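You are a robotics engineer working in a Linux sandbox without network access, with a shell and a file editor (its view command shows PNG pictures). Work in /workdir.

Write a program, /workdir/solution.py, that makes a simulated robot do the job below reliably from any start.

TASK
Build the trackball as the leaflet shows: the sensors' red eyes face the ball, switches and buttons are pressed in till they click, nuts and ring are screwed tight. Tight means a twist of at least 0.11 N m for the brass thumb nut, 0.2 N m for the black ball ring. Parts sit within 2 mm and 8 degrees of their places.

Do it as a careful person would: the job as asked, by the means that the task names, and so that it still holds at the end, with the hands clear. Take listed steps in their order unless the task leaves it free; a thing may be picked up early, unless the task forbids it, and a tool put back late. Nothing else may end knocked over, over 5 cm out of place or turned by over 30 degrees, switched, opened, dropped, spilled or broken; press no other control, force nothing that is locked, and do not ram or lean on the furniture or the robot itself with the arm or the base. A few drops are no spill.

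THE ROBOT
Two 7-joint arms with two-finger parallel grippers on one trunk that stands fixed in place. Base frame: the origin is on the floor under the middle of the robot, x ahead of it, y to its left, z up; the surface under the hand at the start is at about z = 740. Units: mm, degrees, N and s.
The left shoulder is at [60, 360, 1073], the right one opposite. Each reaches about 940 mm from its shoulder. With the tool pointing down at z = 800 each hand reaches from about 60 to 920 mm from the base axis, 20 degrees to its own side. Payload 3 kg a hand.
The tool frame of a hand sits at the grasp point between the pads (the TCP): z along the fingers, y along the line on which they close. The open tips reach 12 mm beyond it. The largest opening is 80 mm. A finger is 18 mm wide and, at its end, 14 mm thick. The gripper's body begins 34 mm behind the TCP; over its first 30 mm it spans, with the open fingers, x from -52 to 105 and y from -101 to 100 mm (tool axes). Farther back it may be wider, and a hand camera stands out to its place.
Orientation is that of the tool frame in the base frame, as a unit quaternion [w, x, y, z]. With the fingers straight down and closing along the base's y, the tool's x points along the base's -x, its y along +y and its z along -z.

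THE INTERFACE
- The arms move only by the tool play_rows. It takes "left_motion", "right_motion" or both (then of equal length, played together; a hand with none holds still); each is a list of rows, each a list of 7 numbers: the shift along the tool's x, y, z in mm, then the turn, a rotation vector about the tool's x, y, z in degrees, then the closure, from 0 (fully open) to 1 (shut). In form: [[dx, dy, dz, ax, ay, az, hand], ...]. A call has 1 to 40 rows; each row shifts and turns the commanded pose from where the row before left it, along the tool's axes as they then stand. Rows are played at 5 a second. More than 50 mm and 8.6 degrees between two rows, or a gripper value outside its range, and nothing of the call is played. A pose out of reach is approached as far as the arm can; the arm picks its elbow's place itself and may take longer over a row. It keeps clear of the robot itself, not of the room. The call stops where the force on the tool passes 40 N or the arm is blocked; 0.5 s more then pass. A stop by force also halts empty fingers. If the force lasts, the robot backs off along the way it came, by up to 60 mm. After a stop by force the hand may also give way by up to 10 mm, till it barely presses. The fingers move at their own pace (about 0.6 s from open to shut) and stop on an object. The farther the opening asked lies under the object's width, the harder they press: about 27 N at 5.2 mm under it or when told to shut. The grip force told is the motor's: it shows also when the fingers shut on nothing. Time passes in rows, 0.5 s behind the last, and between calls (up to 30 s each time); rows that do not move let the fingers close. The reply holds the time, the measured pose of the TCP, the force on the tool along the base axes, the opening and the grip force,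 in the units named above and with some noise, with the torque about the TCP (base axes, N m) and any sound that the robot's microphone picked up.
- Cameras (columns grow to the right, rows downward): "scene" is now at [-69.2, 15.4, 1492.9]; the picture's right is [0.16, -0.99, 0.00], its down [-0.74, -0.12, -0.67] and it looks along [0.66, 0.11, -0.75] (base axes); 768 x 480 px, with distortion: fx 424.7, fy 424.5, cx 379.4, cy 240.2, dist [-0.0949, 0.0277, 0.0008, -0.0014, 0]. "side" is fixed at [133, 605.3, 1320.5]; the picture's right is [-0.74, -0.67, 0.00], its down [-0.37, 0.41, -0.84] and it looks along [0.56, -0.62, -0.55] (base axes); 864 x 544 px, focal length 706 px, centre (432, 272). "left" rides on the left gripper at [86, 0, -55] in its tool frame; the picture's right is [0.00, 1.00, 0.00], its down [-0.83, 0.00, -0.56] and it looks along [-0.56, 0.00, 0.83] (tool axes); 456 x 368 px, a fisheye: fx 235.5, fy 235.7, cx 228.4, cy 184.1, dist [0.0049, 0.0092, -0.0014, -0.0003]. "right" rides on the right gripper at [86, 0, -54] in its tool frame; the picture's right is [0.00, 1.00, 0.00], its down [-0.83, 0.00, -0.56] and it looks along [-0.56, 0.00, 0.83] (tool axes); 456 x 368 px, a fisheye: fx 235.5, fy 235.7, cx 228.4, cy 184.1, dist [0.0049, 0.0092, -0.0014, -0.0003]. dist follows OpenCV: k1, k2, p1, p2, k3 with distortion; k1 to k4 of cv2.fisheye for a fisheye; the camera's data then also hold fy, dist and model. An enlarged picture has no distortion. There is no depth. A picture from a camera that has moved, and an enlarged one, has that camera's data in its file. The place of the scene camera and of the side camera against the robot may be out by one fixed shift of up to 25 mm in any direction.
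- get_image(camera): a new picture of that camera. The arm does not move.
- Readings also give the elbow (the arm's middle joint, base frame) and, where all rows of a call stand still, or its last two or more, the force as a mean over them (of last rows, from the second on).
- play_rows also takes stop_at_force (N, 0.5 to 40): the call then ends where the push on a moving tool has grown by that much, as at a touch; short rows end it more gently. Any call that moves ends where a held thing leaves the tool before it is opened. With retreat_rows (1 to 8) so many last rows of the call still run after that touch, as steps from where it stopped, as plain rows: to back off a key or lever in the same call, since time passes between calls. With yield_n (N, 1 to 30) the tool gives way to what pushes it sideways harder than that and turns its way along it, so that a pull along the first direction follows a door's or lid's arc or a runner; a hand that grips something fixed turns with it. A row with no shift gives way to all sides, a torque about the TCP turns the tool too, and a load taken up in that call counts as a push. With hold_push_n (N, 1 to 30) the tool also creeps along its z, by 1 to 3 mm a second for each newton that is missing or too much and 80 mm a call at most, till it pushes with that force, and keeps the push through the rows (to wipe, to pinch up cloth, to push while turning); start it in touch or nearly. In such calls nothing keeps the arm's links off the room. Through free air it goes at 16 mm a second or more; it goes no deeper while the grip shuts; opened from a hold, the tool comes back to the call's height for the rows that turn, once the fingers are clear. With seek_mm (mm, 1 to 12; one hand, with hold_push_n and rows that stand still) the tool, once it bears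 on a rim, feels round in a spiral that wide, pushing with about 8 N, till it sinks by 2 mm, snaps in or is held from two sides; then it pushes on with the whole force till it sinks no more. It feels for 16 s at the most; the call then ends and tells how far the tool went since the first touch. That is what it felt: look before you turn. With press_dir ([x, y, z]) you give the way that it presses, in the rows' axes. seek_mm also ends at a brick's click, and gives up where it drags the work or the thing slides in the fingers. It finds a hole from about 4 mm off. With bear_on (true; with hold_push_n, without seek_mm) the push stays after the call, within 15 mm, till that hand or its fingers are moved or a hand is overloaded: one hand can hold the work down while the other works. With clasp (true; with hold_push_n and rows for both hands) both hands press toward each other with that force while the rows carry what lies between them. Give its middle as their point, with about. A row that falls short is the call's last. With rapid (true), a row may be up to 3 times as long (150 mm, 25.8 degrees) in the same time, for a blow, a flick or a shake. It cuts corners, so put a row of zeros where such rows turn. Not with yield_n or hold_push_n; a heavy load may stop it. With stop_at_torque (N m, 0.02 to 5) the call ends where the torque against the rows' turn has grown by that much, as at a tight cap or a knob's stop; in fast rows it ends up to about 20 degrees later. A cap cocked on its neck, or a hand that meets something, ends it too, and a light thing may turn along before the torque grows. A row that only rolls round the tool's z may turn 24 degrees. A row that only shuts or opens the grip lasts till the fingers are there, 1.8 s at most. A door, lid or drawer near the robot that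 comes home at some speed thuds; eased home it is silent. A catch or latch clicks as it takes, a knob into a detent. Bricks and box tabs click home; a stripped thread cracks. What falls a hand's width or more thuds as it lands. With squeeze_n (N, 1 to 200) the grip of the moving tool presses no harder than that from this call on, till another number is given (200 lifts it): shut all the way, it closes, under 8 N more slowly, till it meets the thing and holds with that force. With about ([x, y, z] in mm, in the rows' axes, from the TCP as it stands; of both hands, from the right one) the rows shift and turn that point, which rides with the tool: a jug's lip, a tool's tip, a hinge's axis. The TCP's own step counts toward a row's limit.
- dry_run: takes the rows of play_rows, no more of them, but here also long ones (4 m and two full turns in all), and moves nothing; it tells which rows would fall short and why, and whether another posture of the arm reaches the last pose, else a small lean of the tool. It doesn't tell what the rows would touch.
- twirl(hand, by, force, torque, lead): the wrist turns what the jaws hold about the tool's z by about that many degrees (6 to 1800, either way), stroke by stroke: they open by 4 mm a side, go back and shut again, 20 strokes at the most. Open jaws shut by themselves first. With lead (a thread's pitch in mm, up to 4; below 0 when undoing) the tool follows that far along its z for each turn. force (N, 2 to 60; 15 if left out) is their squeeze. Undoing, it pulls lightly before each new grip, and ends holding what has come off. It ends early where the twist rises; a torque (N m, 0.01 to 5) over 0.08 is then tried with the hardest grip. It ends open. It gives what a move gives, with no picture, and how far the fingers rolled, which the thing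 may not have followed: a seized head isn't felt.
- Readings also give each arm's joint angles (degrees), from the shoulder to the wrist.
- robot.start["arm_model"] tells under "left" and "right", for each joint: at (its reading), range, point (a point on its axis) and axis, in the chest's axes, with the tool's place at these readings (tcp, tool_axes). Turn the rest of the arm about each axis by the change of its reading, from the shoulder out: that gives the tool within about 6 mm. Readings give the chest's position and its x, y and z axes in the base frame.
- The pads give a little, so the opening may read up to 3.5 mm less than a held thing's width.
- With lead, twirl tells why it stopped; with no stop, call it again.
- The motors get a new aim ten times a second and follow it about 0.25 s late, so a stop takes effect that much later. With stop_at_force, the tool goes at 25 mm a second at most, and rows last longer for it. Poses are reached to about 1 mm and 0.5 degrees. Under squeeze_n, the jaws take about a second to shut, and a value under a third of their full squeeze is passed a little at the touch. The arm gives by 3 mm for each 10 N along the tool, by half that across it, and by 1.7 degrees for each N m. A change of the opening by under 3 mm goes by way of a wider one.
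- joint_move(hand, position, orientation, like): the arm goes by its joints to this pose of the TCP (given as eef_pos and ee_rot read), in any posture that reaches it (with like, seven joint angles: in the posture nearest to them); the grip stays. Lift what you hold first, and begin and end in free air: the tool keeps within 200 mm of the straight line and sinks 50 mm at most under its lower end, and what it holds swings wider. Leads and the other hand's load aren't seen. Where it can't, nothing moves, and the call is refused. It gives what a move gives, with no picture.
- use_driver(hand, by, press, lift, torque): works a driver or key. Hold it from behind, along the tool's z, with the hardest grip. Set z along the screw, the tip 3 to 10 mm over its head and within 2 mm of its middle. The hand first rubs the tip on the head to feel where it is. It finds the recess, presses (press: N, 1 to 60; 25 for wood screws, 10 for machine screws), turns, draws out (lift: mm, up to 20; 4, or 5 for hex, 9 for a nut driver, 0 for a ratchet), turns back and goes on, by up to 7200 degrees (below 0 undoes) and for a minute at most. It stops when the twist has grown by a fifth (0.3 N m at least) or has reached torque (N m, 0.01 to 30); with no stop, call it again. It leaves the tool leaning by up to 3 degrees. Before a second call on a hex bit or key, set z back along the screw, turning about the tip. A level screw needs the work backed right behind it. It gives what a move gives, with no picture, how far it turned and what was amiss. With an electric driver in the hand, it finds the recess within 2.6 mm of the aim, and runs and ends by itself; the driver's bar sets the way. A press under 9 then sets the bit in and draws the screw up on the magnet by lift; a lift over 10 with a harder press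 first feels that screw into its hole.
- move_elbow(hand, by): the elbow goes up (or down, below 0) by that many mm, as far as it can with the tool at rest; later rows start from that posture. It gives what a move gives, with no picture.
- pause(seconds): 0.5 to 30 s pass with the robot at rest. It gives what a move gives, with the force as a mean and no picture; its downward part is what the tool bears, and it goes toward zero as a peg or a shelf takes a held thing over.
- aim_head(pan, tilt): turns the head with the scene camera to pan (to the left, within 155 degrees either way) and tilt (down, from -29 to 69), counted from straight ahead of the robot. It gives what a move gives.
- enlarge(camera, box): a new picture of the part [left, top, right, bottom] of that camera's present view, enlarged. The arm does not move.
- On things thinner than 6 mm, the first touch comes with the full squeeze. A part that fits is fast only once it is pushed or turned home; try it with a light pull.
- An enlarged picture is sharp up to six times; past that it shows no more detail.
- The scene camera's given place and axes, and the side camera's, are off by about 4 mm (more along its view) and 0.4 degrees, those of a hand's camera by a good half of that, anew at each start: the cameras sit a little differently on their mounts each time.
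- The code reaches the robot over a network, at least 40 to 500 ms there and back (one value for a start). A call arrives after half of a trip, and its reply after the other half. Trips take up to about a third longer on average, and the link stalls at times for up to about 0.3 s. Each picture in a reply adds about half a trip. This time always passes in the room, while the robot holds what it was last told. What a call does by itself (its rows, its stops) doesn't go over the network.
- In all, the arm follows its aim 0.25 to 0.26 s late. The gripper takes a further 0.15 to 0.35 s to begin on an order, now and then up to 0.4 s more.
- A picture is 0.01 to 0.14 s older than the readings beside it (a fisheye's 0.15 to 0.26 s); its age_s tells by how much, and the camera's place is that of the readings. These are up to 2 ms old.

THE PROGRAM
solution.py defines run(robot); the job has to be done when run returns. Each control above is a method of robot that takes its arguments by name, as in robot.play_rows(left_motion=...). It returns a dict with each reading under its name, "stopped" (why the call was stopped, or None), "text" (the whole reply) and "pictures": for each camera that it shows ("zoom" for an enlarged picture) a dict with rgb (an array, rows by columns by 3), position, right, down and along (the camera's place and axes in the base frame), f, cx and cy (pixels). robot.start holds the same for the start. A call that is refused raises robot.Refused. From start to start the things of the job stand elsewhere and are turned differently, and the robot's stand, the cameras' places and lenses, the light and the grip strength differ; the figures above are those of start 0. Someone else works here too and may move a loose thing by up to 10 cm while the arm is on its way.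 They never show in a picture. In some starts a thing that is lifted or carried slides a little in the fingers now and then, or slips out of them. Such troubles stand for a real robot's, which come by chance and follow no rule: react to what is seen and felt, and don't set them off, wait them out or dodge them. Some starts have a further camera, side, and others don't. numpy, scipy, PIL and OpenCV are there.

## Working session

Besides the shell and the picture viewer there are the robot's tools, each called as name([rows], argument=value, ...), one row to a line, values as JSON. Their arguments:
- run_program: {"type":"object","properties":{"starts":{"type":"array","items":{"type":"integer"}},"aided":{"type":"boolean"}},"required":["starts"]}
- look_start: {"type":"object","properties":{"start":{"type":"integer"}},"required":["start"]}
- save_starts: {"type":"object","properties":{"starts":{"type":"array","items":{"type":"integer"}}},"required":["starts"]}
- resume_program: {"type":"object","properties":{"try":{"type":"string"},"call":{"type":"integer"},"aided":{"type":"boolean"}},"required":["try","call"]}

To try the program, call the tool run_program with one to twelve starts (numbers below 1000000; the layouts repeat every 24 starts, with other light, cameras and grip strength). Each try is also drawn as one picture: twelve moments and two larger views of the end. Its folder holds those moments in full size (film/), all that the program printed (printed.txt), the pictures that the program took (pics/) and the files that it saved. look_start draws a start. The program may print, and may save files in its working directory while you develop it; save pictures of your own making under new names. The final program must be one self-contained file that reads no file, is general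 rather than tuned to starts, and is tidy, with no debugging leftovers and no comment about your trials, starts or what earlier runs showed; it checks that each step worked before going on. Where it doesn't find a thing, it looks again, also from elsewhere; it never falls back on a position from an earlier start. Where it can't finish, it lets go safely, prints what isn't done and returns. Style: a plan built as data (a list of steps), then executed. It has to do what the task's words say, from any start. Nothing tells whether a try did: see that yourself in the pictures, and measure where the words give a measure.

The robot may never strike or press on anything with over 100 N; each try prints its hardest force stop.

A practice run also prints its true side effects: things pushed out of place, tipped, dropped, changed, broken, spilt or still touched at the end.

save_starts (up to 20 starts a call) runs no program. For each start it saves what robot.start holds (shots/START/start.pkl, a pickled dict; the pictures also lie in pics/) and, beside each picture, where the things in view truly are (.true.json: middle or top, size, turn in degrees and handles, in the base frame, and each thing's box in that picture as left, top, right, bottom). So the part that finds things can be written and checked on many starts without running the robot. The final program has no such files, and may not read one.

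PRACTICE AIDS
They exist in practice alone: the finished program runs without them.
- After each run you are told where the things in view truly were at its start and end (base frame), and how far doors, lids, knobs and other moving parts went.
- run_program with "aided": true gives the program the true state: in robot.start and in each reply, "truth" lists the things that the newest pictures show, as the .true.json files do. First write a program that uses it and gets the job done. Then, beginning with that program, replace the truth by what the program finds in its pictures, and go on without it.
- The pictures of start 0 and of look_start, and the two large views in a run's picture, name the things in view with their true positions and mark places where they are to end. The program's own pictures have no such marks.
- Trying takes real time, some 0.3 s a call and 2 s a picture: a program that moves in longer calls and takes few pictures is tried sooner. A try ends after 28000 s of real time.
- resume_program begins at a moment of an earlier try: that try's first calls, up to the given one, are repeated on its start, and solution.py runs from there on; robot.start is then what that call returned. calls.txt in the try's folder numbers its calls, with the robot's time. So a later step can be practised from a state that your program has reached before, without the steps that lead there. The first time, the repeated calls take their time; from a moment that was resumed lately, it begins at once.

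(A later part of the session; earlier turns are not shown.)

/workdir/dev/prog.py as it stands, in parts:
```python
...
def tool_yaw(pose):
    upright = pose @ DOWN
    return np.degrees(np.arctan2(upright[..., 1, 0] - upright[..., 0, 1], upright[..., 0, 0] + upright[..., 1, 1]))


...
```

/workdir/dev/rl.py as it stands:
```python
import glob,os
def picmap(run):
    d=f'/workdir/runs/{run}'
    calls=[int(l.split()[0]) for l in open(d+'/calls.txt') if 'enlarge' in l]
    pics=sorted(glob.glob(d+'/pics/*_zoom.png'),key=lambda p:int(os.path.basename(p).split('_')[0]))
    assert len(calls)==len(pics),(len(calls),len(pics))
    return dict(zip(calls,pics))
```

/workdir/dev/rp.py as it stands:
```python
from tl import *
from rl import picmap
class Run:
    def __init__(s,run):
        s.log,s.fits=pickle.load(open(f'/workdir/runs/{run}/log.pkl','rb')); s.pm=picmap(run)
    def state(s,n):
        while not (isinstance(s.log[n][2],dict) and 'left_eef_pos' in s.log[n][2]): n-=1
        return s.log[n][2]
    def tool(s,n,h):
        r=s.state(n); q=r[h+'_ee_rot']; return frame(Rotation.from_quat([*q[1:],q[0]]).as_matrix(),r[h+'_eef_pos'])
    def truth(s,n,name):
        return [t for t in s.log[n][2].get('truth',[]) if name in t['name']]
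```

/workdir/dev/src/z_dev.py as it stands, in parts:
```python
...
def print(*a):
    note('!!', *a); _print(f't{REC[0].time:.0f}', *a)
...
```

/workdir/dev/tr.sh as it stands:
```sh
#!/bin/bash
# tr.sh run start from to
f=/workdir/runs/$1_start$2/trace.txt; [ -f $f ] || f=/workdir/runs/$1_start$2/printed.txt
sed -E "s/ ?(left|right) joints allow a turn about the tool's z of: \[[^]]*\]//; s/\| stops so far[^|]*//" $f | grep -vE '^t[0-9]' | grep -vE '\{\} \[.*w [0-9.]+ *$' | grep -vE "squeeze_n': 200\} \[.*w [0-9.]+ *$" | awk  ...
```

View /workdir/runs/020_start0/film.png

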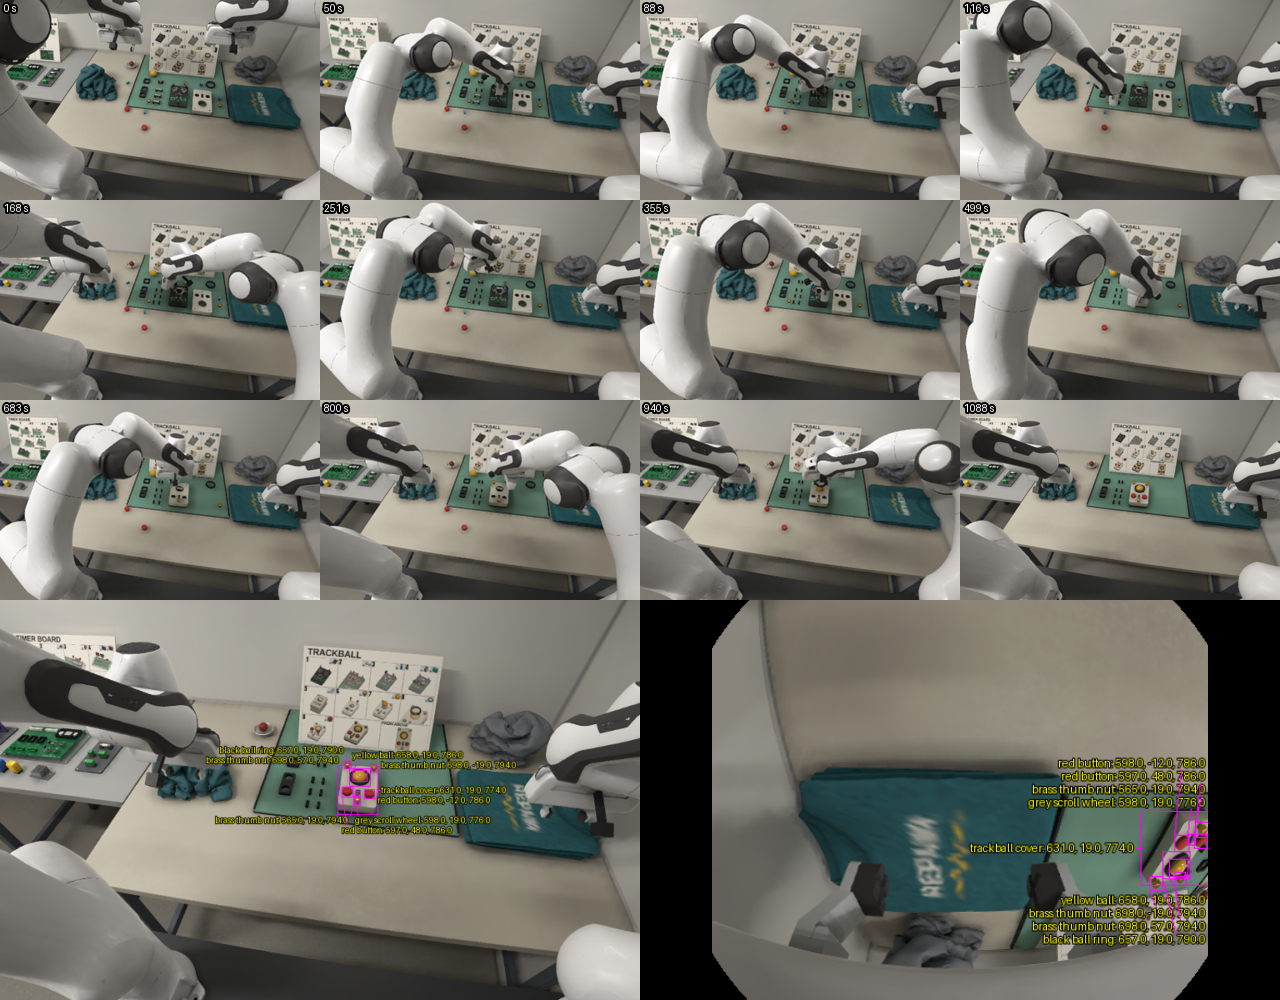

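```bash
cd /workdir/dev; grep -E "stock|recognise nut" ../runs/020_start5/trace.txt | head -8 | cut -c1-600; echo; n=$(grep -m1 "== fit thumb nut 3" ../runs/020_start6/trace.txt | sed -E 's/^\[([0-9]+).*/\1/'); ./tr.sh 020 6 $n $((n+50)) 200; echo;  n=$(grep -m1 "== fit button 1" ../runs/020_start7/trace.txt | sed -E 's/^\[([0-9]+).*/\1/'); ./tr.sh 020 7 $n $((n+95)) 260
```

```text
[12 t5] stock True [631.11 -78.   759.41   0.    -0.    -0.02] [('cover', 526, -265, 0.99), ('ball', 505, 211, 1.0), ('ring', 745, -251, 0.77), ('button', 656, 180, 0.79), ('button', 664, 126, 0.74), ('sensor', 804, -147, 0.84), ('sensor', 804, -42, 0.82), ('switch', 449, 93, 0.83), ('switch', 657, 232, 0.56), ('nut', 735, -149, 0.85), ('nut', 740, -116, 0.83), ('nut', 766, -15, 0.77), ('wheel', 730, 41, 0.82), ('roller', 614, 41, 0.69), ('roller', 566, 41, 0.65), ('roller', 662, 41, 0.63)]
[94 t175]   recognise nut 2 q0.03 [774.37 -27.1  764.87] tilt 165
[280 t537]   recognise nut 2 q0.96 [ 740.05 -119.56  755.44] tilt 0
[284 t547]   recognise nut 2 q0.96 [ 735.01 -151.85  755.61] tilt 0
[351 t692]   recognise nut 2 q0.97 [ 735.38 -151.59  755.56] tilt 0
[424 t841] stock True [629.51 -79.17 759.4    0.    -0.    -1.14] [('ball', 505, 211, 1.0), ('ring', 746, -251, 0.91), ('button', 654, 183, 0.93), ('button', 663, 127, 0.76), ('nut', 791, 56, 0.78)]
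[430 t863]   recognise nut 2 q0.96 [788.03  58.49 755.92] tilt 0
[447 t896]   recognise nut 2 q0.97 [531.7  120.46 755.91] tilt 0

[405 t814]   chassis q0.93 117 [629.78 -78.72 759.41  -0.02  -0.03   2.16]
[405 t814]   sits thumb nut 2 True q0.93 51 [-0.01  0.54  0.    0.15  0.08 -0.  ]
[405 t814] == fit thumb nut 3
[409 t824]   recognise nut 2 q0.95 [455.2   92.88 749.11] tilt 0
[410 t824]     dry right hand would fall short: row 7, 8, 9 (row 7: the arm would meet the other arm; short by 25.0 mm and 2.0 degrees; no clear posture reaches the last
[411 t824]     dry right hand would fall short: row 7, 8, 9 (row 7: the arm would meet the other arm; short by 25.0 mm and 2.0 degrees; no clear posture reaches the last
[412 t824]   grasp left c101 [455.24  92.82 760.61] tilt0 wind-8 w18 op34 direct False
[416 t834]      l {'stop_at_force': 6} [454.5, 93.2, 760.8] F [0.7, 0.2, -0.1] Tz 0.0 w 34.3 
[419 t837]   load True q0.95 [-0.29 -0.04 11.31] w 16.6 tilt 0.6
[422 t843]      l {'stop_at_force': 4} [455.6, 94.0, 760.8] F [-0.7, -0.2, -0.2] Tz -0.02 w 16.6 stopped in row 8 (left hand): the force 
[424 t845]   put down [455.48  93.69 749.49]
[428 t853]   recognise nut 2 q0.95 [455.62  92.91 748.52] tilt 0
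[429 t853]     dry right hand would fall short: row 7, 8, 9 (row 7: the arm would meet the other arm; short by 25.0 mm and 2.0 degrees; no clear posture reaches the last
[430 t853]     dry right hand would fall short: row 7, 8, 9 (row 7: the arm would meet the other arm; short by 25.0 mm and 2.0 degrees; no clear posture reaches the last
[431 t853]   grasp left c101 [455.63  92.86 760.02] tilt0 wind100 w18 op34 direct False
[435 t863]      l {'stop_at_force': 6} [455.6, 93.4, 760.1] F [-0.8, -1.0, 0.9] Tz -0.01 w 33.6 
[438 t867]   load True q0.92 [-0.16 -0.04 10.62] w 16.3 tilt 0.6
[441 t872]      l {'stop_at_force': 4} [455.7, 93.6, 760.2] F [0.7, -0.2, -0.5] Tz 0.0 w 16.3 stopped in row 9 (left hand): the force 
[443 t876]   put down [455.96  93.57 749.58]
[447 t883]   recognise nut 2 q0.96 [456.17  93.05 748.58] tilt 0
[448 t883]     dry right hand would fall short: row 7, 8, 9 (row 7: the arm would meet the other arm; short by 23.0 mm and 2.0 degrees; no clear posture reaches the last
[449 t883]     dry right hand would fall short: row 7, 8, 9 (row 7: the arm would meet the other arm; short by 23.0 mm and 2.0 degrees; no clear posture reaches the last
[450 t883]   grasp left c101 [456.2   93.02 760.08] tilt0 wind-17 w18 op34 direct False
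[454 t893]      l {'stop_at_force': 6} [456.4, 93.6, 759.8] F [-0.5, -0.9, -0.3] Tz 0.03 w 34.4 

[498 t980]   chassis q0.66 489 [635.24 120.1  759.39   0.02   0.     1.53]
[498 t980]   sits ball ring True q0.82 123 [-0.35  0.28  0.43  0.01  0.42  0.  ]
[498 t980] == fit button 1
[502 t992]   recognise button 2 q0.96 [501.85 218.71 754.03] tilt 88
[503 t992]     dry left hand would fall short: row 5, 6 (row 5: the arm would meet the other arm; short by 57.0 mm and 0.0 degrees; no clear posture reaches the last pos
[504 t992]     dry left hand would fall short: row 5, 6 (row 5: the arm would meet the other arm; short by 57.0 mm and 0.0 degrees; no clear posture reaches the last pos
[505 t992]     dry left hand would fall short: row 3, 5, 6 (row 3: the arm would meet the other arm; short by 5.0 mm and 0.0 degrees; no clear posture reaches the last p
[506 t992]     dry left hand would fall short: row 3, 5, 6 (row 3: the arm would meet the other arm; short by 5.0 mm and 0.0 degrees; no clear posture reaches the last p
[507 t992]     dry left hand would fall short: row 9, 10, 11, 12 (row 9: the arm would meet the other arm; short by 3.0 mm and 2.0 degrees; no clear posture reaches the 
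[508 t992]     dry left hand would fall short: row 9, 10, 11, 12 (row 9: the arm would meet the other arm; short by 3.0 mm and 2.0 degrees; no clear posture reaches the 
[509 t992]     dry left hand would fall short: row 5, 6 (row 5: the arm would meet the other arm; short by 57.0 mm and 2.0 degrees; no clear posture reaches the last pos
[510 t992]     dry left hand would fall short: row 5, 6 (row 5: the arm would meet the other arm; short by 57.0 mm and 2.0 degrees; no clear posture reaches the last pos
[511 t992]     dry left hand would fall short: row 9, 10, 11, 12 (row 9: the arm would meet the other arm; short by 4.0 mm and 3.0 degrees; no clear posture reaches the 
[512 t992]     dry left hand would fall short: row 9, 10, 11, 12 (row 9: the arm would meet the other arm; short by 4.0 mm and 3.0 degrees; no clear posture reaches the 
[513 t992]     dry left hand would fall short: row 3, 5, 6 (row 3: the arm would meet the other arm; short by 4.0 mm and 0.0 degrees; no clear posture reaches the last p
[514 t992]     dry left hand would fall short: row 3, 5, 6 (row 3: the arm would meet the other arm; short by 4.0 mm and 0.0 degrees; no clear posture reaches the last p
[515 t992]     dry left hand would fall short: row 10, 11, 12 (row 10: the arm would meet the other arm; short by 28.0 mm and 20.0 degrees; no clear posture reaches the 
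[516 t992]     dry left hand would fall short: row 10, 11, 12 (row 10: the arm would meet the other arm; short by 28.0 mm and 20.0 degrees; no clear posture reaches the 
[517 t992]     dry left hand would fall short: row 5, 6 (row 5: the arm would meet the other arm; short by 63.0 mm and 4.0 degrees; no clear posture reaches the last pos
[518 t992]     dry left hand would fall short: row 5, 6 (row 5: the arm would meet the other arm; short by 63.0 mm and 4.0 degrees; no clear posture reaches the last pos
[519 t992]     dry left hand would fall short: row 9, 10, 11, 12 (row 9: the arm would meet the other arm; short by 5.0 mm and 4.0 degrees; no clear posture reaches the 
[520 t992]     dry left hand would fall short: row 9, 10, 11, 12 (row 9: the arm would meet the other arm; short by 5.0 mm and 4.0 degrees; no clear posture reaches the 
[521 t992]     dry left hand would fall short: row 5, 6 (row 5: the arm would meet the other arm; short by 55.0 mm and 4.0 degrees; no clear posture reaches the last pos
[522 t992]     dry left hand would fall short: row 5, 6 (row 5: the arm would meet the other arm; short by 55.0 mm and 4.0 degrees; no clear posture reaches the last pos
[523 t992]     dry left hand would fall short: row 10, 11, 12 (row 10: the arm would meet the other arm; short by 25.0 mm and 18.0 degrees; no clear posture reaches the 
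[524 t992]     dry left hand would fall short: row 10, 11, 12 (row 10: the arm would meet the other arm; short by 25.0 mm and 18.0 degrees; no clear posture reaches the 
[525 t992]     dry left hand would fall short: row 5, 6 (row 5: the arm would meet the other arm; short by 55.0 mm and 4.0 degrees; no clear posture reaches the last pos
[526 t992]     dry left hand would fall short: row 5, 6 (row 5: the arm would meet the other arm; short by 55.0 mm and 4.0 degrees; no clear posture reaches the last pos
[527 t992]     dry left hand would fall short: row 9, 10, 11, 12 (row 9: the arm would meet the other arm; short by 3.0 mm and 2.0 degrees; no clear posture reaches the 
[527 t992]   grasp None
[527 t992] !! button 1: there is no room to grip the button
[527 t992] == recover button 1
[539 t1014] stock True [635.13 121.05 759.41   0.    -0.     1.71] [('button', 501, 218, 1.01), ('button', 505, 297, 0.96)]
[539 t1014] == fit button 1
[544 t1032]   recognise button 2 q0.90 [501.81 218.6  754.08] tilt 90
[545 t1032]   grasp left c292 [498.29 218.73 757.05] tilt0 wind61 w28 op44 direct False
[549 t1042]      l {'stop_at_force': 6} [498.7, 219.2, 756.1] F [0.1, -0.1, -0.4] Tz 0.0 w 43.6 
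[552 t1046]   load True q0.93 [-3.01 -0.07  1.72] w 26.5 tilt 90.4
[555 t1052]      l {'stop_at_force': 4} [453.7, 170.4, 755.7] F [0.0, -0.2, -1.2] Tz 0.03 w 26.5 stopped in row 9 (left hand): the force 
[557 t1055]   put down [456.6  169.55 754.  ]
[561 t1064]   recognise button 2 q0.91 [456.47 169.19 754.18] tilt 91
[562 t1064]     dry right hand would fall short: row 8, 9, 10, 11 (row 8: the arm would meet the other arm; short by 49.0 mm and 15.0 degrees; another posture of the arm 
[563 t1064]     dry right hand would fall short: row 8, 9, 10, 11 (row 8: the arm would meet the other arm; short by 49.0 mm and 15.0 degrees; another posture of the arm 
[564 t1064]     dry right hand would fall short: row 7, 8, 9, 10 (row 7: the arm would meet the other arm; short by 26.0 mm and 2.0 degrees; no clear posture reaches the 
[565 t1064]     dry right hand would fall short: row 7, 8, 9, 10 (row 7: the arm would meet the other arm; short by 26.0 mm and 2.0 degrees; no clear posture reaches the 
[566 t1064]     dry right hand would fall short: row 7, 8, 9, 10 (row 7: the arm would meet the other arm; short by 25.0 mm and 1.0 degrees; no clear posture reaches the 
[567 t1064]     dry right hand would fall short: row 7, 8, 9, 10 (row 7: the arm would meet the other arm; short by 25.0 mm and 1.0 degrees; no clear posture reaches the 
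[568 t1064]   grasp left c292 [453.05 170.09 757.14] tilt1 wind56 w28 op44 direct False
[572 t1076]      l {'stop_at_force': 6} [453.8, 169.5, 757.5] F [0.2, 0.0, 0.1] Tz -0.01 w 44.6 
[575 t1080]   load True q0.94 [-2.95 -0.07  2.77] w 26.7 tilt 89.8
[578 t1085]      l {'stop_at_force': 4} [454.7, 170.3, 756.7] F [0.2, 0.5, 0.7] Tz 0.02 w 26.4 stopped in row 8 (left hand): the force 
[580 t1088]   put down [457.57 169.48 753.98]
[584 t1097]   recognise button 2 q0.90 [457.65 169.24 754.31] tilt 91
[585 t1097]     dry right hand would fall short: row 8, 9, 10, 11 (row 8: the arm would meet the other arm; short by 52.0 mm and 15.0 degrees; another posture of the arm 
[586 t1097]     dry right hand would fall short: row 8, 9, 10, 11 (row 8: the arm would meet the other arm; short by 52.0 mm and 15.0 degrees; another posture of the arm 
[587 t1097]     dry right hand would fall short: row 7, 8, 9, 10 (row 7: the arm would meet the other arm; short by 31.0 mm and 2.0 degrees; no clear posture reaches the 
[588 t1097]     dry right hand would fall short: row 7, 8, 9, 10 (row 7: the arm would meet the other arm; short by 31.0 mm and 2.0 degrees; no clear posture reaches the 
[589 t1097]     dry right hand would fall short: row 7, 8, 9, 10 (row 7: the arm would meet the other arm; short by 28.0 mm and 2.0 degrees; no clear posture reaches the 
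[590 t1097]     dry right hand would fall short: row 7, 8, 9, 10 (row 7: the arm would meet the other arm; short by 28.0 mm and 2.0 degrees; no clear posture reaches the 
[591 t1097]   grasp left c292 [454.23 170.17 757.27] tilt1 wind55 w28 op44 direct False
```

```bash
cd /workdir/dev; n=$(grep -m1 "== fit cover" ../runs/020_start0/trace.txt | sed -E 's/^\[([0-9]+).*/\1/'); ./tr.sh 020 0 $n 9999 215 | grep -v "squeeze_n" | grep -v "stop_at_force': 8" | sed -E "s/'//g; s/stopped in row/STOP/; s/\((left|right) hand\)//" | cut -c1-200 | head -150
```

```text
[204 t372]   chassis q0.87 554 [632.28  19.53 759.38   0.    -0.     0.31]
[204 t372]   sits roller 1 True q0.72 43 [ 0.56 -0.25  0.15 -0.08  0.    0.5 ]
[204 t372]   sits roller 2 True q0.74 43 [ 0.53 -0.12  0.01 -0.09  0.16 -0.3 ]
[204 t372]   sits roller 3 True q0.70 39 [-0.56 -0.59  0.11 -0.14 -0.24 -0.49]
[204 t372]   sits sensor 1 True q0.85 30 [-0.21 -0.38  0.1  -0.68  0.34 -0.04]
[204 t372]   sits sensor 2 True q0.90 35 [ 0.41 -0.31  0.44 -0.14 -0.43  0.54]
[204 t372]   sits scroll wheel True q0.88 48 [ 0.09  0.04 -0.02  0.34 -0.    0.12]
[204 t372]   sits switch 1 True q0.88 28 [ 0.02 -0.25  0.01 -0.18  0.17  0.07]
[204 t372]   sits switch 2 True q0.81 23 [ 0.01 -0.18  0.02  0.28  0.28 -0.61]
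[204 t372] == fit cover
[208 t381]   recognise cover 2 q0.95 [ 603.3  -109.7   772.71] tilt 0
[209 t381]   grasp left c2 [ 576.76 -145.12  777.6 ] tilt0 wind89 w30 op46 direct True
[213 t389]      l {stop_at_force: 6} [577.7, -145.4, 777.4] F [0.0, 0.0, -0.2] Tz -0.02 w 45.6 
[216 t393]   load True q0.78 [-25.23  35.76   4.53] w 29.6 tilt 0.4
[218 t400]   load True q0.57 [-25.21  35.68   4.43] w 29.6 tilt 0.3
[219 t400]   chassis q0.78 280 [632.03  19.27 759.27  -0.04  -0.01   0.38]
[219 t400]   goal [656.18  55.73 789.03] tilt 0.4 off [  2.22 -89.93  44.57]
[221 t406]      l {stop_at_force: 6} [656.6, 55.6, 803.6] F [0.0, -0.3, -0.9] Tz 0.04 w 29.6 
[222 t406]   load True q0.70 [-25.19  35.66   4.47] w 29.6 tilt 0.0
[223 t406]   chassis q0.00 0 [632.03  19.27 759.27  -0.04  -0.01   0.38]
[223 t406]   goal [656.14  55.72 789.06] tilt 0.4 off [ 0.46 -0.12 14.54]
[224 t410]      l {stop_at_force: 5} [656.8, 55.5, 789.6] F [0.3, -0.2, 0.0] Tz 0.0 w 29.6 STOP 9 : the force 
[227 t414]   chassis q0.78 212 [631.82  19.47 759.53   0.01   0.06   0.71]
[227 t414]   sits cover True q0.96 231 [ 0.13 -0.02  0.08  0.1   0.19 -0.06]
[227 t414] == fit thumb nut 1
[231 t425]   recognise nut 2 q0.95 [566.06 180.08 756.53] tilt 0
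[232 t425]   grasp left c1 [566.06 180.05 768.03] tilt0 wind129 w18 op34 direct True
[236 t434]      l {stop_at_force: 6} [565.6, 180.0, 768.2] F [0.2, -1.1, 1.0] Tz -0.02 w 33.6 
[239 t438]   load True q0.95 [ 0.33 -0.08 11.7 ] w 17.0 tilt 0.2
[241 t441]   load True q0.95 [ 0.39 -0.07 11.65] w 17.0 tilt 0.3
[242 t441]   chassis q0.88 227 [632.    19.52 759.69   0.01  -0.04   0.69]
[242 t441]   goal [565.02  19.03 805.8 ] tilt 0.5 off [ 0.98 -0.83 45.5 ]
[244 t445]      l {stop_at_force: 6} [564.3, 20.4, 818.3] F [-0.7, 0.1, -0.2] Tz 0.01 w 17.0 
[245 t445]   load True q0.95 [ 0.43 -0.06 11.58] w 17.0 tilt 0.3
[246 t445]   chassis q0.88 204 [631.69  19.47 759.52  -0.01  -0.     0.69]
[246 t445]   goal [564.77  19.   805.6 ] tilt 0.6 off [-0.47  1.4  12.7 ]
[247 t449]      l {stop_at_force: 5} [564.7, 19.3, 810.8] F [-0.8, 0.7, -0.1] Tz -0.01 w 17.0 STOP 6 : the force 
[249 t454]      l {stop_at_torque: 0.06, hold_push_n: 4} [564.9, 19.2, 809.8] F [-1.5, 1.9, 3.1] Tz 0.07 w 17.0 
[249 t454]   rolled 290 wind -150
[254 t466]      l {stop_at_torque: 0.06, hold_push_n: 4} [565.1, 19.0, 805.2] F [-1.6, 0.5, 3.9] Tz 0.0 w 17.3 
[254 t466]   rolled 300 wind -151
[259 t479]      l {stop_at_torque: 0.06, hold_push_n: 4} [564.9, 19.3, 804.9] F [-2.9, 0.1, 4.7] Tz 0.0 w 17.3 
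[259 t479]   rolled 300 wind -151
[264 t492]      l {stop_at_torque: 0.06, hold_push_n: 4} [564.9, 19.3, 803.9] F [-2.0, 2.2, 3.8] Tz 0.0 w 17.0 
[264 t492]   rolled 300 wind -150
[269 t505]      l {stop_at_torque: 0.06, hold_push_n: 4} [564.9, 18.9, 804.8] F [-1.4, 1.3, 1.9] Tz 0.0 w 16.8 
[269 t505]   rolled 300 wind -150
[274 t517]      l {stop_at_torque: 0.06, hold_push_n: 4} [564.9, 18.9, 804.7] F [-1.3, 0.4, 1.3] Tz 0.0 w 16.8 
[274 t517]   rolled 300 wind -150
[279 t530]      l {stop_at_torque: 0.06, hold_push_n: 4} [565.2, 18.6, 804.8] F [-2.8, 1.9, 4.9] Tz -0.01 w 16.6 
[279 t530]   rolled 300 wind -150
[284 t540]      l {stop_at_torque: 0.06, hold_push_n: 4} [565.0, 19.0, 804.6] F [-0.2, 1.8, 0.2] Tz 0.01 w 17.0 STOP 5 : the torque grew by the amount asked; the commanded pose is now the me
[284 t540]   rolled 300 wind 75
[289 t549]      l {stop_at_torque: 0.13, hold_push_n: 5} [564.0, 18.7, 805.5] F [-0.8, 0.0, -0.6] Tz -0.05 w 16.4 STOP 7 : the torque grew by the amount asked; the commanded pose is now the 
[289 t549]   rolled 100 wind 132
[291 t551]      l {stop_at_torque: 0.13, hold_push_n: 5} [564.0, 18.8, 805.4] F [-0.2, -0.1, 0.8] Tz -0.03 w 16.4 STOP 3 : the torque grew by the amount asked; the commanded pose is now the 
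[291 t551]   rolled 30 wind 130
[294 t554]   chassis q0.70 282 [631.21  19.33 759.35   0.    -0.07   0.7 ]
[294 t554]   sits thumb nut 1 True q0.92 48 [ 0.47  0.78 -0.07  0.32 -0.07 -0.  ]
[294 t554] == fit thumb nut 2
[298 t564]   recognise nut 2 q0.95 [741.05 -11.05 756.03] tilt 1
[299 t564]   grasp left c2 [741.09 -11.15 767.53] tilt1 wind35 w18 op34 direct True
[303 t573]      l {stop_at_force: 6} [741.5, -11.2, 767.4] F [0.5, -0.1, 0.1] Tz 0.02 w 33.6 
[306 t576]   load True q0.94 [ 0.91 -0.13 10.94] w 16.5 tilt 0.3
[308 t582]   load True q0.95 [ 1.05 -0.12 10.85] w 16.5 tilt 0.3
[309 t582]   chassis q0.90 115 [630.94  19.4  759.46   0.04  -0.     0.72]
[309 t582]   goal [696.6   59.28 804.83] tilt 0.2 off [ 1.    0.12 45.87]
[311 t586]      l {stop_at_force: 6} [696.3, 58.7, 816.9] F [0.7, -0.4, -1.3] Tz 0.0 w 16.5 
[312 t586]   load True q0.94 [ 1.16 -0.14 10.75] w 16.5 tilt 0.3
[313 t586]   chassis q0.94 85 [631.01  19.18 759.31   0.01  -0.01   0.7 ]
[313 t586]   goal [696.68  59.18 804.57] tilt 0.2 off [-0.38 -0.48 12.33]
[314 t589]      l {stop_at_force: 5} [696.8, 58.9, 809.9] F [-0.3, 0.4, -0.2] Tz -0.02 w 16.5 STOP 6 : the force 
[316 t595]      l {stop_at_torque: 0.06, hold_push_n: 4} [695.9, 58.6, 809.1] F [-3.1, 1.4, 3.5] Tz 0.03 w 16.9 
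[316 t595]   rolled 296 wind -150
[321 t608]      l {stop_at_torque: 0.06, hold_push_n: 4} [696.9, 57.8, 804.8] F [1.6, 0.8, 2.9] Tz -0.04 w 17.1 
[321 t608]   rolled 300 wind -150
[326 t620]      l {stop_at_torque: 0.06, hold_push_n: 4} [696.8, 58.1, 804.2] F [-2.1, 3.3, 3.3] Tz -0.06 w 17.1 
[326 t620]   rolled 300 wind -150
[331 t633]      l {stop_at_torque: 0.06, hold_push_n: 4} [696.9, 57.9, 804.6] F [-1.4, 1.6, 4.0] Tz 0.0 w 17.3 
[331 t633]   rolled 300 wind -150
[336 t646]      l {stop_at_torque: 0.06, hold_push_n: 4} [697.3, 57.6, 804.6] F [-1.7, 0.1, 4.4] Tz 0.0 w 16.9 
[336 t646]   rolled 300 wind -150
[341 t659]      l {stop_at_torque: 0.06, hold_push_n: 4} [696.8, 57.7, 804.4] F [1.4, 0.5, 3.3] Tz -0.02 w 17.3 
[341 t659]   rolled 300 wind -151
[346 t671]      l {stop_at_torque: 0.06, hold_push_n: 4} [696.9, 58.1, 804.6] F [-1.7, 1.0, 5.4] Tz 0.0 w 16.9 
[346 t671]   rolled 300 wind -150
[351 t681]      l {stop_at_torque: 0.06, hold_push_n: 4} [696.8, 58.1, 805.4] F [0.6, -1.9, 0.4] Tz 0.03 w 16.8 STOP 5 : the torque grew by the amount asked; the commanded pose is now the me
[351 t681]   rolled 300 wind 78
[356 t691]      l {stop_at_torque: 0.13, hold_push_n: 5} [696.8, 57.2, 804.2] F [-0.2, 1.0, 0.3] Tz -0.02 w 16.9 STOP 7 : the torque grew by the amount asked; the commanded pose is now the m
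[356 t691]   rolled 100 wind 133
[358 t694]      l {stop_at_torque: 0.13, hold_push_n: 5} [696.8, 57.2, 804.2] F [0.5, -0.2, 1.0] Tz -0.06 w 16.9 STOP 3 : the torque grew by the amount asked; the commanded pose is now the m
[358 t694]   rolled 30 wind 132
[361 t697]   chassis q0.74 116 [630.77  18.71 759.38   0.01  -0.02   0.61]
[361 t697]   sits thumb nut 2 True q0.90 47 [ 0.84  0.24 -0.08  0.49 -0.02 -0.  ]
[361 t697] == fit thumb nut 3
[366 t712]   recognise nut 2 q0.96 [ 593.09 -210.58  756.51] tilt 0
[367 t712]   grasp right c4 [ 593.09 -210.63  768.01] tilt0 wind-150 w18 op34 direct True
[371 t722]      r {stop_at_force: 6} [593.6, -209.8, 768.7] F [0.6, 0.2, -0.1] Tz 0.0 w 34.4 
[374 t725]   load True q0.95 [-0.25 -0.04 12.  ] w 16.8 tilt 0.2
[376 t736]   swivel right 92 tilt 0 bend 51
[377 t736]   load True q0.95 [-0.23 -0.05 12.  ] w 16.8 tilt 0.9
[378 t736]   chassis q0.56 210 [631.28  19.28 759.38   0.01   0.01   0.34]
[378 t736]   goal [697.8  -18.24 805.86] tilt 0.4 off [-0.   -0.76 46.74]
[380 t741]      r {stop_at_force: 6} [697.5, -17.5, 818.6] F [-0.3, -0.4, 0.3] Tz 0.01 w 16.8 
[381 t741]   load True q0.95 [-0.19 -0.03 11.94] w 16.8 tilt 0.2
[382 t741]   chassis q0.42 145 [631.28  19.28 759.38   0.01   0.01   0.34]
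[382 t741]   goal [697.77 -18.22 805.8 ] tilt 0.4 off [-0.27  0.72 12.8 ]
[383 t744]      r {stop_at_force: 5} [697.5, -18.6, 810.9] F [0.4, -0.3, 0.3] Tz -0.02 w 16.8 STOP 6 : the force 
[385 t750]      r {stop_at_torque: 0.06, hold_push_n: 4} [697.3, -18.5, 810.0] F [-1.3, -1.2, 2.4] Tz 0.0 w 16.8 
[385 t750]   rolled 287 wind -150
[390 t762]      r {stop_at_torque: 0.06, hold_push_n: 4} [697.3, -19.1, 803.2] F [0.3, -0.7, 5.7] Tz 0.01 w 16.7 
[390 t762]   rolled 300 wind -150
[395 t774]      r {stop_at_torque: 0.06, hold_push_n: 4} [697.5, -19.2, 804.8] F [-2.4, 1.3, 3.7] Tz -0.03 w 17.0 
[395 t774]   rolled 300 wind -150
[400 t787]      r {stop_at_torque: 0.06, hold_push_n: 4} [697.5, -18.8, 805.1] F [-0.7, -1.5, 3.4] Tz 0.0 w 16.8 
[400 t787]   rolled 300 wind -150
[405 t800]      r {stop_at_torque: 0.06, hold_push_n: 4} [697.4, -18.4, 805.2] F [-1.2, 0.5, 2.9] Tz 0.0 w 16.7 
[405 t800]   rolled 300 wind -150
[410 t812]      r {stop_at_torque: 0.06, hold_push_n: 4} [697.5, -19.0, 804.0] F [-3.1, -1.5, 4.5] Tz 0.03 w 16.8 
[410 t812]   rolled 300 wind -150
[415 t824]      r {stop_at_torque: 0.06, hold_push_n: 4} [697.6, -19.1, 804.2] F [-1.9, 0.9, 3.5] Tz -0.02 w 17.1 
[415 t824]   rolled 300 wind -150
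[420 t835]      r {stop_at_torque: 0.06, hold_push_n: 4} [698.5, -19.3, 805.1] F [0.5, 1.6, 1.3] Tz 0.04 w 16.9 STOP 5 : the torque grew by the amount asked; the commanded pose is now the m
[420 t835]   rolled 300 wind 73
[425 t846]      r {stop_at_torque: 0.13, hold_push_n: 5} [697.8, -18.5, 805.3] F [0.9, 0.9, -1.0] Tz -0.05 w 16.7 STOP 11 : the torque grew by the amount asked; the commanded pose is now th
[425 t846]   rolled 100 wind 123
[427 t848]      r {stop_at_torque: 0.13, hold_push_n: 5} [698.0, -18.4, 805.3] F [-0.1, 0.1, -0.9] Tz -0.02 w 16.7 STOP 3 : the torque grew by the amount asked; the commanded pose is now th
[427 t848]   rolled 30 wind 120
[430 t851]   chassis q0.58 206 [631.73  19.12 759.45  -0.01  -0.01   0.3 ]
[430 t851]   sits thumb nut 3 True q0.93 50 [-0.58 -0.17 -0.02  0.12  0.14  0.  ]
[430 t851] == fit ball
[435 t868]   recognise ball 2 q0.90 [792.38 194.64 769.04] tilt 0
[436 t868]   grasp left c2 [792.38 194.64 775.04] tilt0 wind58 w44 op60 direct True
[440 t877]      l {stop_at_force: 6} [791.7, 194.4, 775.0] F [0.8, 0.5, 0.2] Tz 0.01 w 59.8 
[443 t880]   load True q0.62 [-0.96  0.09  6.49] w 43.2 tilt 0.0
[445 t884]   load True q0.56 [-0.83  0.22  6.18] w 43.2 tilt 0.0
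[446 t884]   chassis q0.91 207 [631.39  18.46 759.17   0.03  -0.03   0.48]
[446 t884]   goal [656.51  18.66 792.36] tilt 0.1 off [ 0.79  0.04 56.84]
[448 t890]      l {stop_at_force: 6} [656.8, 18.2, 809.9] F [-1.1, -0.8, -1.4] Tz -0.03 w 43.2 
[449 t890]   load True q0.57 [-0.77  0.24  6.22] w 43.2 tilt 0.0
[450 t890]   chassis q0.88 161 [631.46  18.52 759.06   0.01  -0.04   0.56]
[450 t890]   goal [656.63  18.74 792.29] tilt 0.1 off [ 0.17 -0.54 17.61]
[451 t895]      l {stop_at_force: 5} [656.3, 19.0, 800.8] F [-0.2, 0.0, -0.5] Tz -0.01 w 43.2 
[454 t898]   chassis q0.88 284 [631.41  18.67 759.1   -0.    -0.07   0.52]
[454 t898]   sits ball False q0.54 52 [-0.42 -0.12 -0.62 -0.    0.    0.  ]
[456 t903]   chassis q0.83 294 [631.38  18.75 759.12   0.    -0.03   0.66]
[456 t903]   sits ball True q0.82 51 [ 0.4  -0.09 -0.8  -0.    0.    0.  ]
[456 t903] == fit ball ring
[461 t919]   recognise ring 2 q0.83 [ 760.31 -166.71  752.86] tilt 1
[462 t919]   grasp right c2 [ 760.26 -166.77  761.06] tilt1 wind-23 w58 op74 direct True
```

```bash
cd /workdir/dev; cat > t21.py <<'E'
from rp import *
R=Run('020_start0')
print(R.truth(284,'nut')[:1])
for n in list(range(247,250))+list(range(279,295)):
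    name,k,r=R.log[n]
    print(n,name,{a:b for a,b in k.items() if 'motion' not in a},[ (np.round(t['centre'],1).tolist(),t['yaw']) for t in R.truth(n,'nut') if abs(t['centre'][0]-565)<5 and abs(t['centre'][1]-19)<5], r.get('left_torque'), round(float(tool_yaw(R.tool(n,'left'))),1))
print(R.log[289][2]['text'][:1200])
E
python3 t21.py
```

```text
[{'name': 'brass thumb nut', 'centre': [565.0, 19.0, 794.0], 'size': [18.0, 18.0, 18.0], 'yaw': 76.0, 'tilt': 0, 'foot_top_z': [785.0, 803.0]}]
247 play_rows {'stop_at_force': 5} [([565.0, 19.0, 799.0], 77.0)] [0.01, 0.01, -0.01] 60.5
248 play_rows {'squeeze_n': 15} [([565.0, 19.0, 799.0], 76.0)] [-0.01, -0.01, 0.03] 60.6
249 play_rows {'stop_at_torque': 0.06, 'hold_push_n': 4} [([565.0, 19.0, 798.0], 146.0)] [0.0, 0.04, 0.07] 131.2
279 play_rows {'stop_at_torque': 0.06, 'hold_push_n': 4} [([565.0, 19.0, 794.0], 149.0)] [-0.01, 0.04, -0.01] 130.7
280 play_rows {'squeeze_n': 200} [([565.0, 19.0, 794.0], 149.0)] [0.0, 0.01, -0.02] 130.6
281 play_rows {} [([565.0, 19.0, 794.0], 149.0)] [-0.02, 0.0, -0.01] 71.4
282 play_rows {'stop_at_force': 8} [([565.0, 19.0, 794.0], 149.0)] [0.01, -0.02, 0.0] 70.5
283 play_rows {'squeeze_n': 15} [([565.0, 19.0, 794.0], 149.0)] [0.02, -0.01, -0.02] 70.5
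284 play_rows {'stop_at_torque': 0.06, 'hold_push_n': 4} [([565.0, 19.0, 794.0], 76.0)] [0.0, 0.05, 0.01] -3.6
285 play_rows {'squeeze_n': 200} [([565.0, 19.0, 794.0], 76.0)] [0.02, -0.03, 0.02] -3.6
286 play_rows {} [([565.0, 19.0, 794.0], 76.0)] [-0.01, 0.02, -0.04] 71.4
287 play_rows {'stop_at_force': 8} [([565.0, 19.0, 794.0], 76.0)] [0.01, 0.02, -0.04] 71.0
288 play_rows {'squeeze_n': 200} [([564.0, 19.0, 794.0], 76.0)] [0.04, -0.01, 0.02] 71.0
289 play_rows {'stop_at_torque': 0.13, 'hold_push_n': 5} [([564.0, 19.0, 794.0], 64.0)] [0.02, 0.01, -0.05] 53.4
290 play_rows {'squeeze_n': 200} [([564.0, 19.0, 794.0], 64.0)] [-0.03, -0.03, -0.03] 53.5
291 play_rows {'stop_at_torque': 0.13, 'hold_push_n': 5} [([564.0, 19.0, 794.0], 63.0)] [0.0, -0.04, -0.03] 50.8
292 play_rows {'squeeze_n': 200} [([564.0, 19.0, 794.0], 63.0)] [0.0, 0.01, 0.0] 50.8
293 play_rows {} [([564.0, 19.0, 794.0], 63.0)] [0.01, -0.04, 0.01] 50.8
294 enlarge {'camera': 'left', 'box': [144, 127, 308, 260]} [([564.0, 19.0, 794.0], 63.0)] None 50.8
time: 548.6
left_eef_pos: [564.0, 18.7, 805.5]
left_ee_rot: [0.0, -0.449, 0.893, 0.001]
left_force: [-0.8, 0.0, -0.6]
left_torque: [0.02, 0.01, -0.05]
left_width: 16.4
left_grasp_force: 27.0
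left_joint angles: [41.4, 33.9, -7.2, 113.5, 7.3, 33.2, 82.6]
left_elbow: [250.3, 205.5, 1289.6]
right_eef_pos: [439.6, -399.7, 960.9]
right_ee_rot: [-0.003, 0.001, 1.0, 0.001]
right_force: [-0.3, -0.5, -0.4]
right_torque: [-0.01, -0.04, 0.02]
right_width: 23.3
right_grasp_force: 0.1
right_joint angles: [-5.9, -18.7, -0.1, 156.8, 0.1, 42.2, -6.0]
right_elbow: [37.0, -359.8, 1400.2]
left joints allow a turn about the tool's z of: [330.0, -60.0]
chest position: [0.1, -0.1, 1073.1]
chest axes: [[1.0, 0.0, 0.0], [0.0, 1.0, 0.0], [0.0, 0.0, 1.0]]
head pan, tilt: [9.2, 48.2]
stopped in row 7 (left hand): the torque grew by the amount asked; the commanded pose is now the measured one
```

```bash
cd /workdir/dev; ./tr.sh 020 0 461 9999 215 | grep -v "squeeze_n" | sed -E "s/'//g; s/stopped in row/STOP/; s/\((left|right) hand\)//" | cut -c1-190
```

```text
[461 t919]   recognise ring 2 q0.83 [ 760.31 -166.71  752.86] tilt 1
[462 t919]   grasp right c2 [ 760.26 -166.77  761.06] tilt1 wind-23 w58 op74 direct True
[466 t929]      r {stop_at_force: 6} [760.5, -167.0, 760.6] F [-0.2, 0.1, 0.0] Tz -0.01 w 73.5 
[469 t933]   load True q0.82 [-0.2  -0.03  7.7 ] w 58.0 tilt 0.4
[470 t940]   swivel right 118 tilt 0 bend 48
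[471 t940]   load True q0.85 [-0.25 -0.06  7.72] w 58.3 tilt 0.5
[472 t940]   chassis q0.75 226 [630.94  19.01 759.06  -0.01   0.05   0.22]
[472 t940]   goal [657.24  19.18 797.25] tilt 0.4 off [ 1.16 -0.38 40.55]
[474 t945]      r {stop_at_force: 6} [657.5, 19.0, 806.8] F [0.2, -0.4, 0.3] Tz 0.02 w 58.3 
[475 t945]   load True q0.63 [-0.36  0.02  8.01] w 58.3 tilt 0.5
[476 t945]   chassis q0.72 218 [631.49  18.74 758.95  -0.01   0.05   0.1 ]
[476 t945]   goal [657.8   18.94 797.44] tilt 0.5 off [-0.3   0.06  9.36]
[477 t949]      r {stop_at_force: 5} [657.2, 18.8, 800.1] F [0.0, -0.3, 0.5] Tz -0.02 w 58.3 STOP 6 : the force 
[479 t955]      r {stop_at_torque: 0.1, hold_push_n: 4} [657.0, 19.1, 799.3] F [-1.8, -1.8, 2.1] Tz -0.06 w 57.8 
[479 t955]   rolled 268 wind -150
[483 t963]      r {stop_at_force: 8} [657.1, 18.6, 798.1] F [0.9, 0.6, -0.1] Tz -0.01 w 63.9 
[485 t969]      r {stop_at_torque: 0.1, hold_push_n: 4} [657.7, 18.5, 797.4] F [-0.6, -1.7, 0.5] Tz 0.03 w 57.2 STOP 17 : the torque grew by the amount asked; the commanded pose is now the 
[485 t969]   rolled 275 wind -100
[489 t976]      r {stop_at_force: 8} [656.9, 18.7, 797.7] F [0.4, 0.5, 0.4] Tz 0.02 w 63.5 
[491 t984]      r {stop_at_torque: 0.42, hold_push_n: 12} [657.1, 18.8, 797.5] F [1.2, 0.7, -0.3] Tz -0.15 w 57.2 STOP 18 : the torque grew by the amount asked; the commanded pose is now th
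[491 t984]   rolled 100 wind 78
[494 t987]   chassis q0.72 431 [631.23  19.12 759.31  -0.01   0.03   0.23]
[494 t987]   sits ball ring True q0.74 97 [-0.28 -0.11  0.18  0.63  0.78  0.  ]
[494 t987] == fit button 1
[499 t1005]   recognise button 2 q0.97 [396.9  169.57 749.24] tilt 0
[500 t1005]   grasp left c1 [396.88 169.59 760.74] tilt0 wind106 w28 op44 direct True
[504 t1014]      l {stop_at_force: 6} [396.1, 169.2, 761.0] F [-0.1, 0.0, 0.1] Tz -0.01 w 43.7 
[507 t1018]   load True q0.87 [-0.71 -0.03 12.  ] w 26.9 tilt 0.8
[508 t1021]   swivel left 99 tilt 1 bend 37
[509 t1021]   load True q0.83 [-0.66 -0.04 11.97] w 26.9 tilt 0.2
[510 t1021]   chassis q0.79 280 [631.7   18.59 759.5   -0.    -0.05   0.34]
[510 t1021]   goal [596.85  47.82 798.73] tilt 1.0 off [-0.35  0.48 42.17]
[512 t1027]      l {stop_at_force: 6} [597.1, 48.5, 810.7] F [0.4, 0.2, -0.1] Tz 0.02 w 26.9 
[513 t1027]   load True q0.82 [-0.76 -0.04 12.02] w 26.9 tilt 0.3
[514 t1027]   chassis q0.73 229 [631.38  18.55 759.3   -0.01  -0.06   0.31]
[514 t1027]   goal [596.5   47.75 798.57] tilt 0.8 off [ 0.6   0.75 12.13]
[515 t1030]      l {stop_at_force: 5} [597.0, 47.8, 799.1] F [-1.9, -0.6, 1.5] Tz -0.02 w 26.8 
[516 t1032]      l {stop_at_force: 12} [596.4, 47.9, 797.8] F [0.5, -0.6, 0.9] Tz 0.02 w 26.9 heard: snap | STOP 5 : the force 
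[519 t1035]   chassis q0.72 353 [631.3   18.74 759.22  -0.    -0.08   0.38]
[519 t1035]   sits button 1 True q0.91 100 [ 0.15  0.2  -0.79  0.27  0.07 -0.  ]
[519 t1035] == fit button 2
[523 t1046]   recognise button 2 q0.96 [497.59 286.25 749.24] tilt 0
[524 t1046]   grasp left c2 [497.59 286.24 760.74] tilt0 wind-53 w28 op44 direct True
[528 t1056]      l {stop_at_force: 6} [497.5, 286.0, 761.3] F [-0.1, 0.0, -0.1] Tz 0.04 w 43.6 
[531 t1059]   load True q0.95 [ 0.29 -0.05 12.48] w 26.8 tilt 0.6
[533 t1063]   load True q0.96 [ 0.28 -0.02 12.49] w 26.8 tilt 0.1
[534 t1063]   chassis q0.87 329 [631.46  18.42 759.19  -0.01  -0.02   0.14]
[534 t1063]   goal [597.54 -11.8  798.98] tilt 0.7 off [ 0.86  0.7  42.22]
[536 t1068]      l {stop_at_force: 6} [597.1, -11.7, 811.2] F [0.0, 0.3, -0.2] Tz 0.05 w 26.8 
[537 t1068]   load True q0.95 [ 0.27 -0.01 12.5 ] w 26.8 tilt 0.1
[538 t1068]   chassis q0.80 248 [631.24  18.72 759.12  -0.02  -0.03  -0.02]
[538 t1068]   goal [597.23 -11.38 798.93] tilt 0.7 off [-0.13 -0.32 12.27]
[539 t1072]      l {stop_at_force: 5} [597.3, -11.7, 799.5] F [-0.1, 0.2, 0.2] Tz 0.02 w 26.8 
[540 t1074]      l {stop_at_force: 12} [597.4, -11.5, 798.3] F [0.5, 0.5, -0.8] Tz 0.03 w 26.8 heard: snap | STOP 5 : the force 
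[543 t1077]   chassis q0.87 342 [631.45  18.45 759.26  -0.02  -0.05   0.12]
[543 t1077]   sits button 2 True q0.92 99 [-0.05 -0.36 -0.73 -0.33  0.12 -0.  ]
[543 t1077] == inspect look over the trackball
[545 t1082]   chassis q0.89 511 [631.46  18.58 759.42   0.    -0.01   0.37]
[545 t1082]   sits cover True q0.98 233 [-0.13 -0.   -0.36 -0.38  0.09  0.02]
[545 t1082]   sits thumb nut 1 True q0.83 31 [ 0.05  0.2  -0.56 -0.17  0.05  0.  ]
[545 t1082]   sits thumb nut 2 True q0.78 23 [ 0.32 -0.22 -0.16 -1.04  0.34 -0.  ]
[545 t1082]   sits thumb nut 3 True q0.86 24 [ 0.09 -0.27 -0.21  0.22 -0.1   0.  ]
[545 t1082]   sits ball True q0.87 27 [ 0.42  0.06  0.07  0.    0.   -0.  ]
[545 t1082]   sits ball ring True q0.93 95 [-0.04 -0.48  0.08 -0.15 -0.11 -0.  ]
[545 t1082]   sits button 1 True q0.94 89 [-0.23 -0.27 -1.22  0.08 -0.23 -0.  ]
[545 t1082]   sits button 2 True q0.90 69 [-0.15 -0.31 -0.76  0.35 -0.18 -0.  ]
[546 t1088] !! The trackball is built.
```

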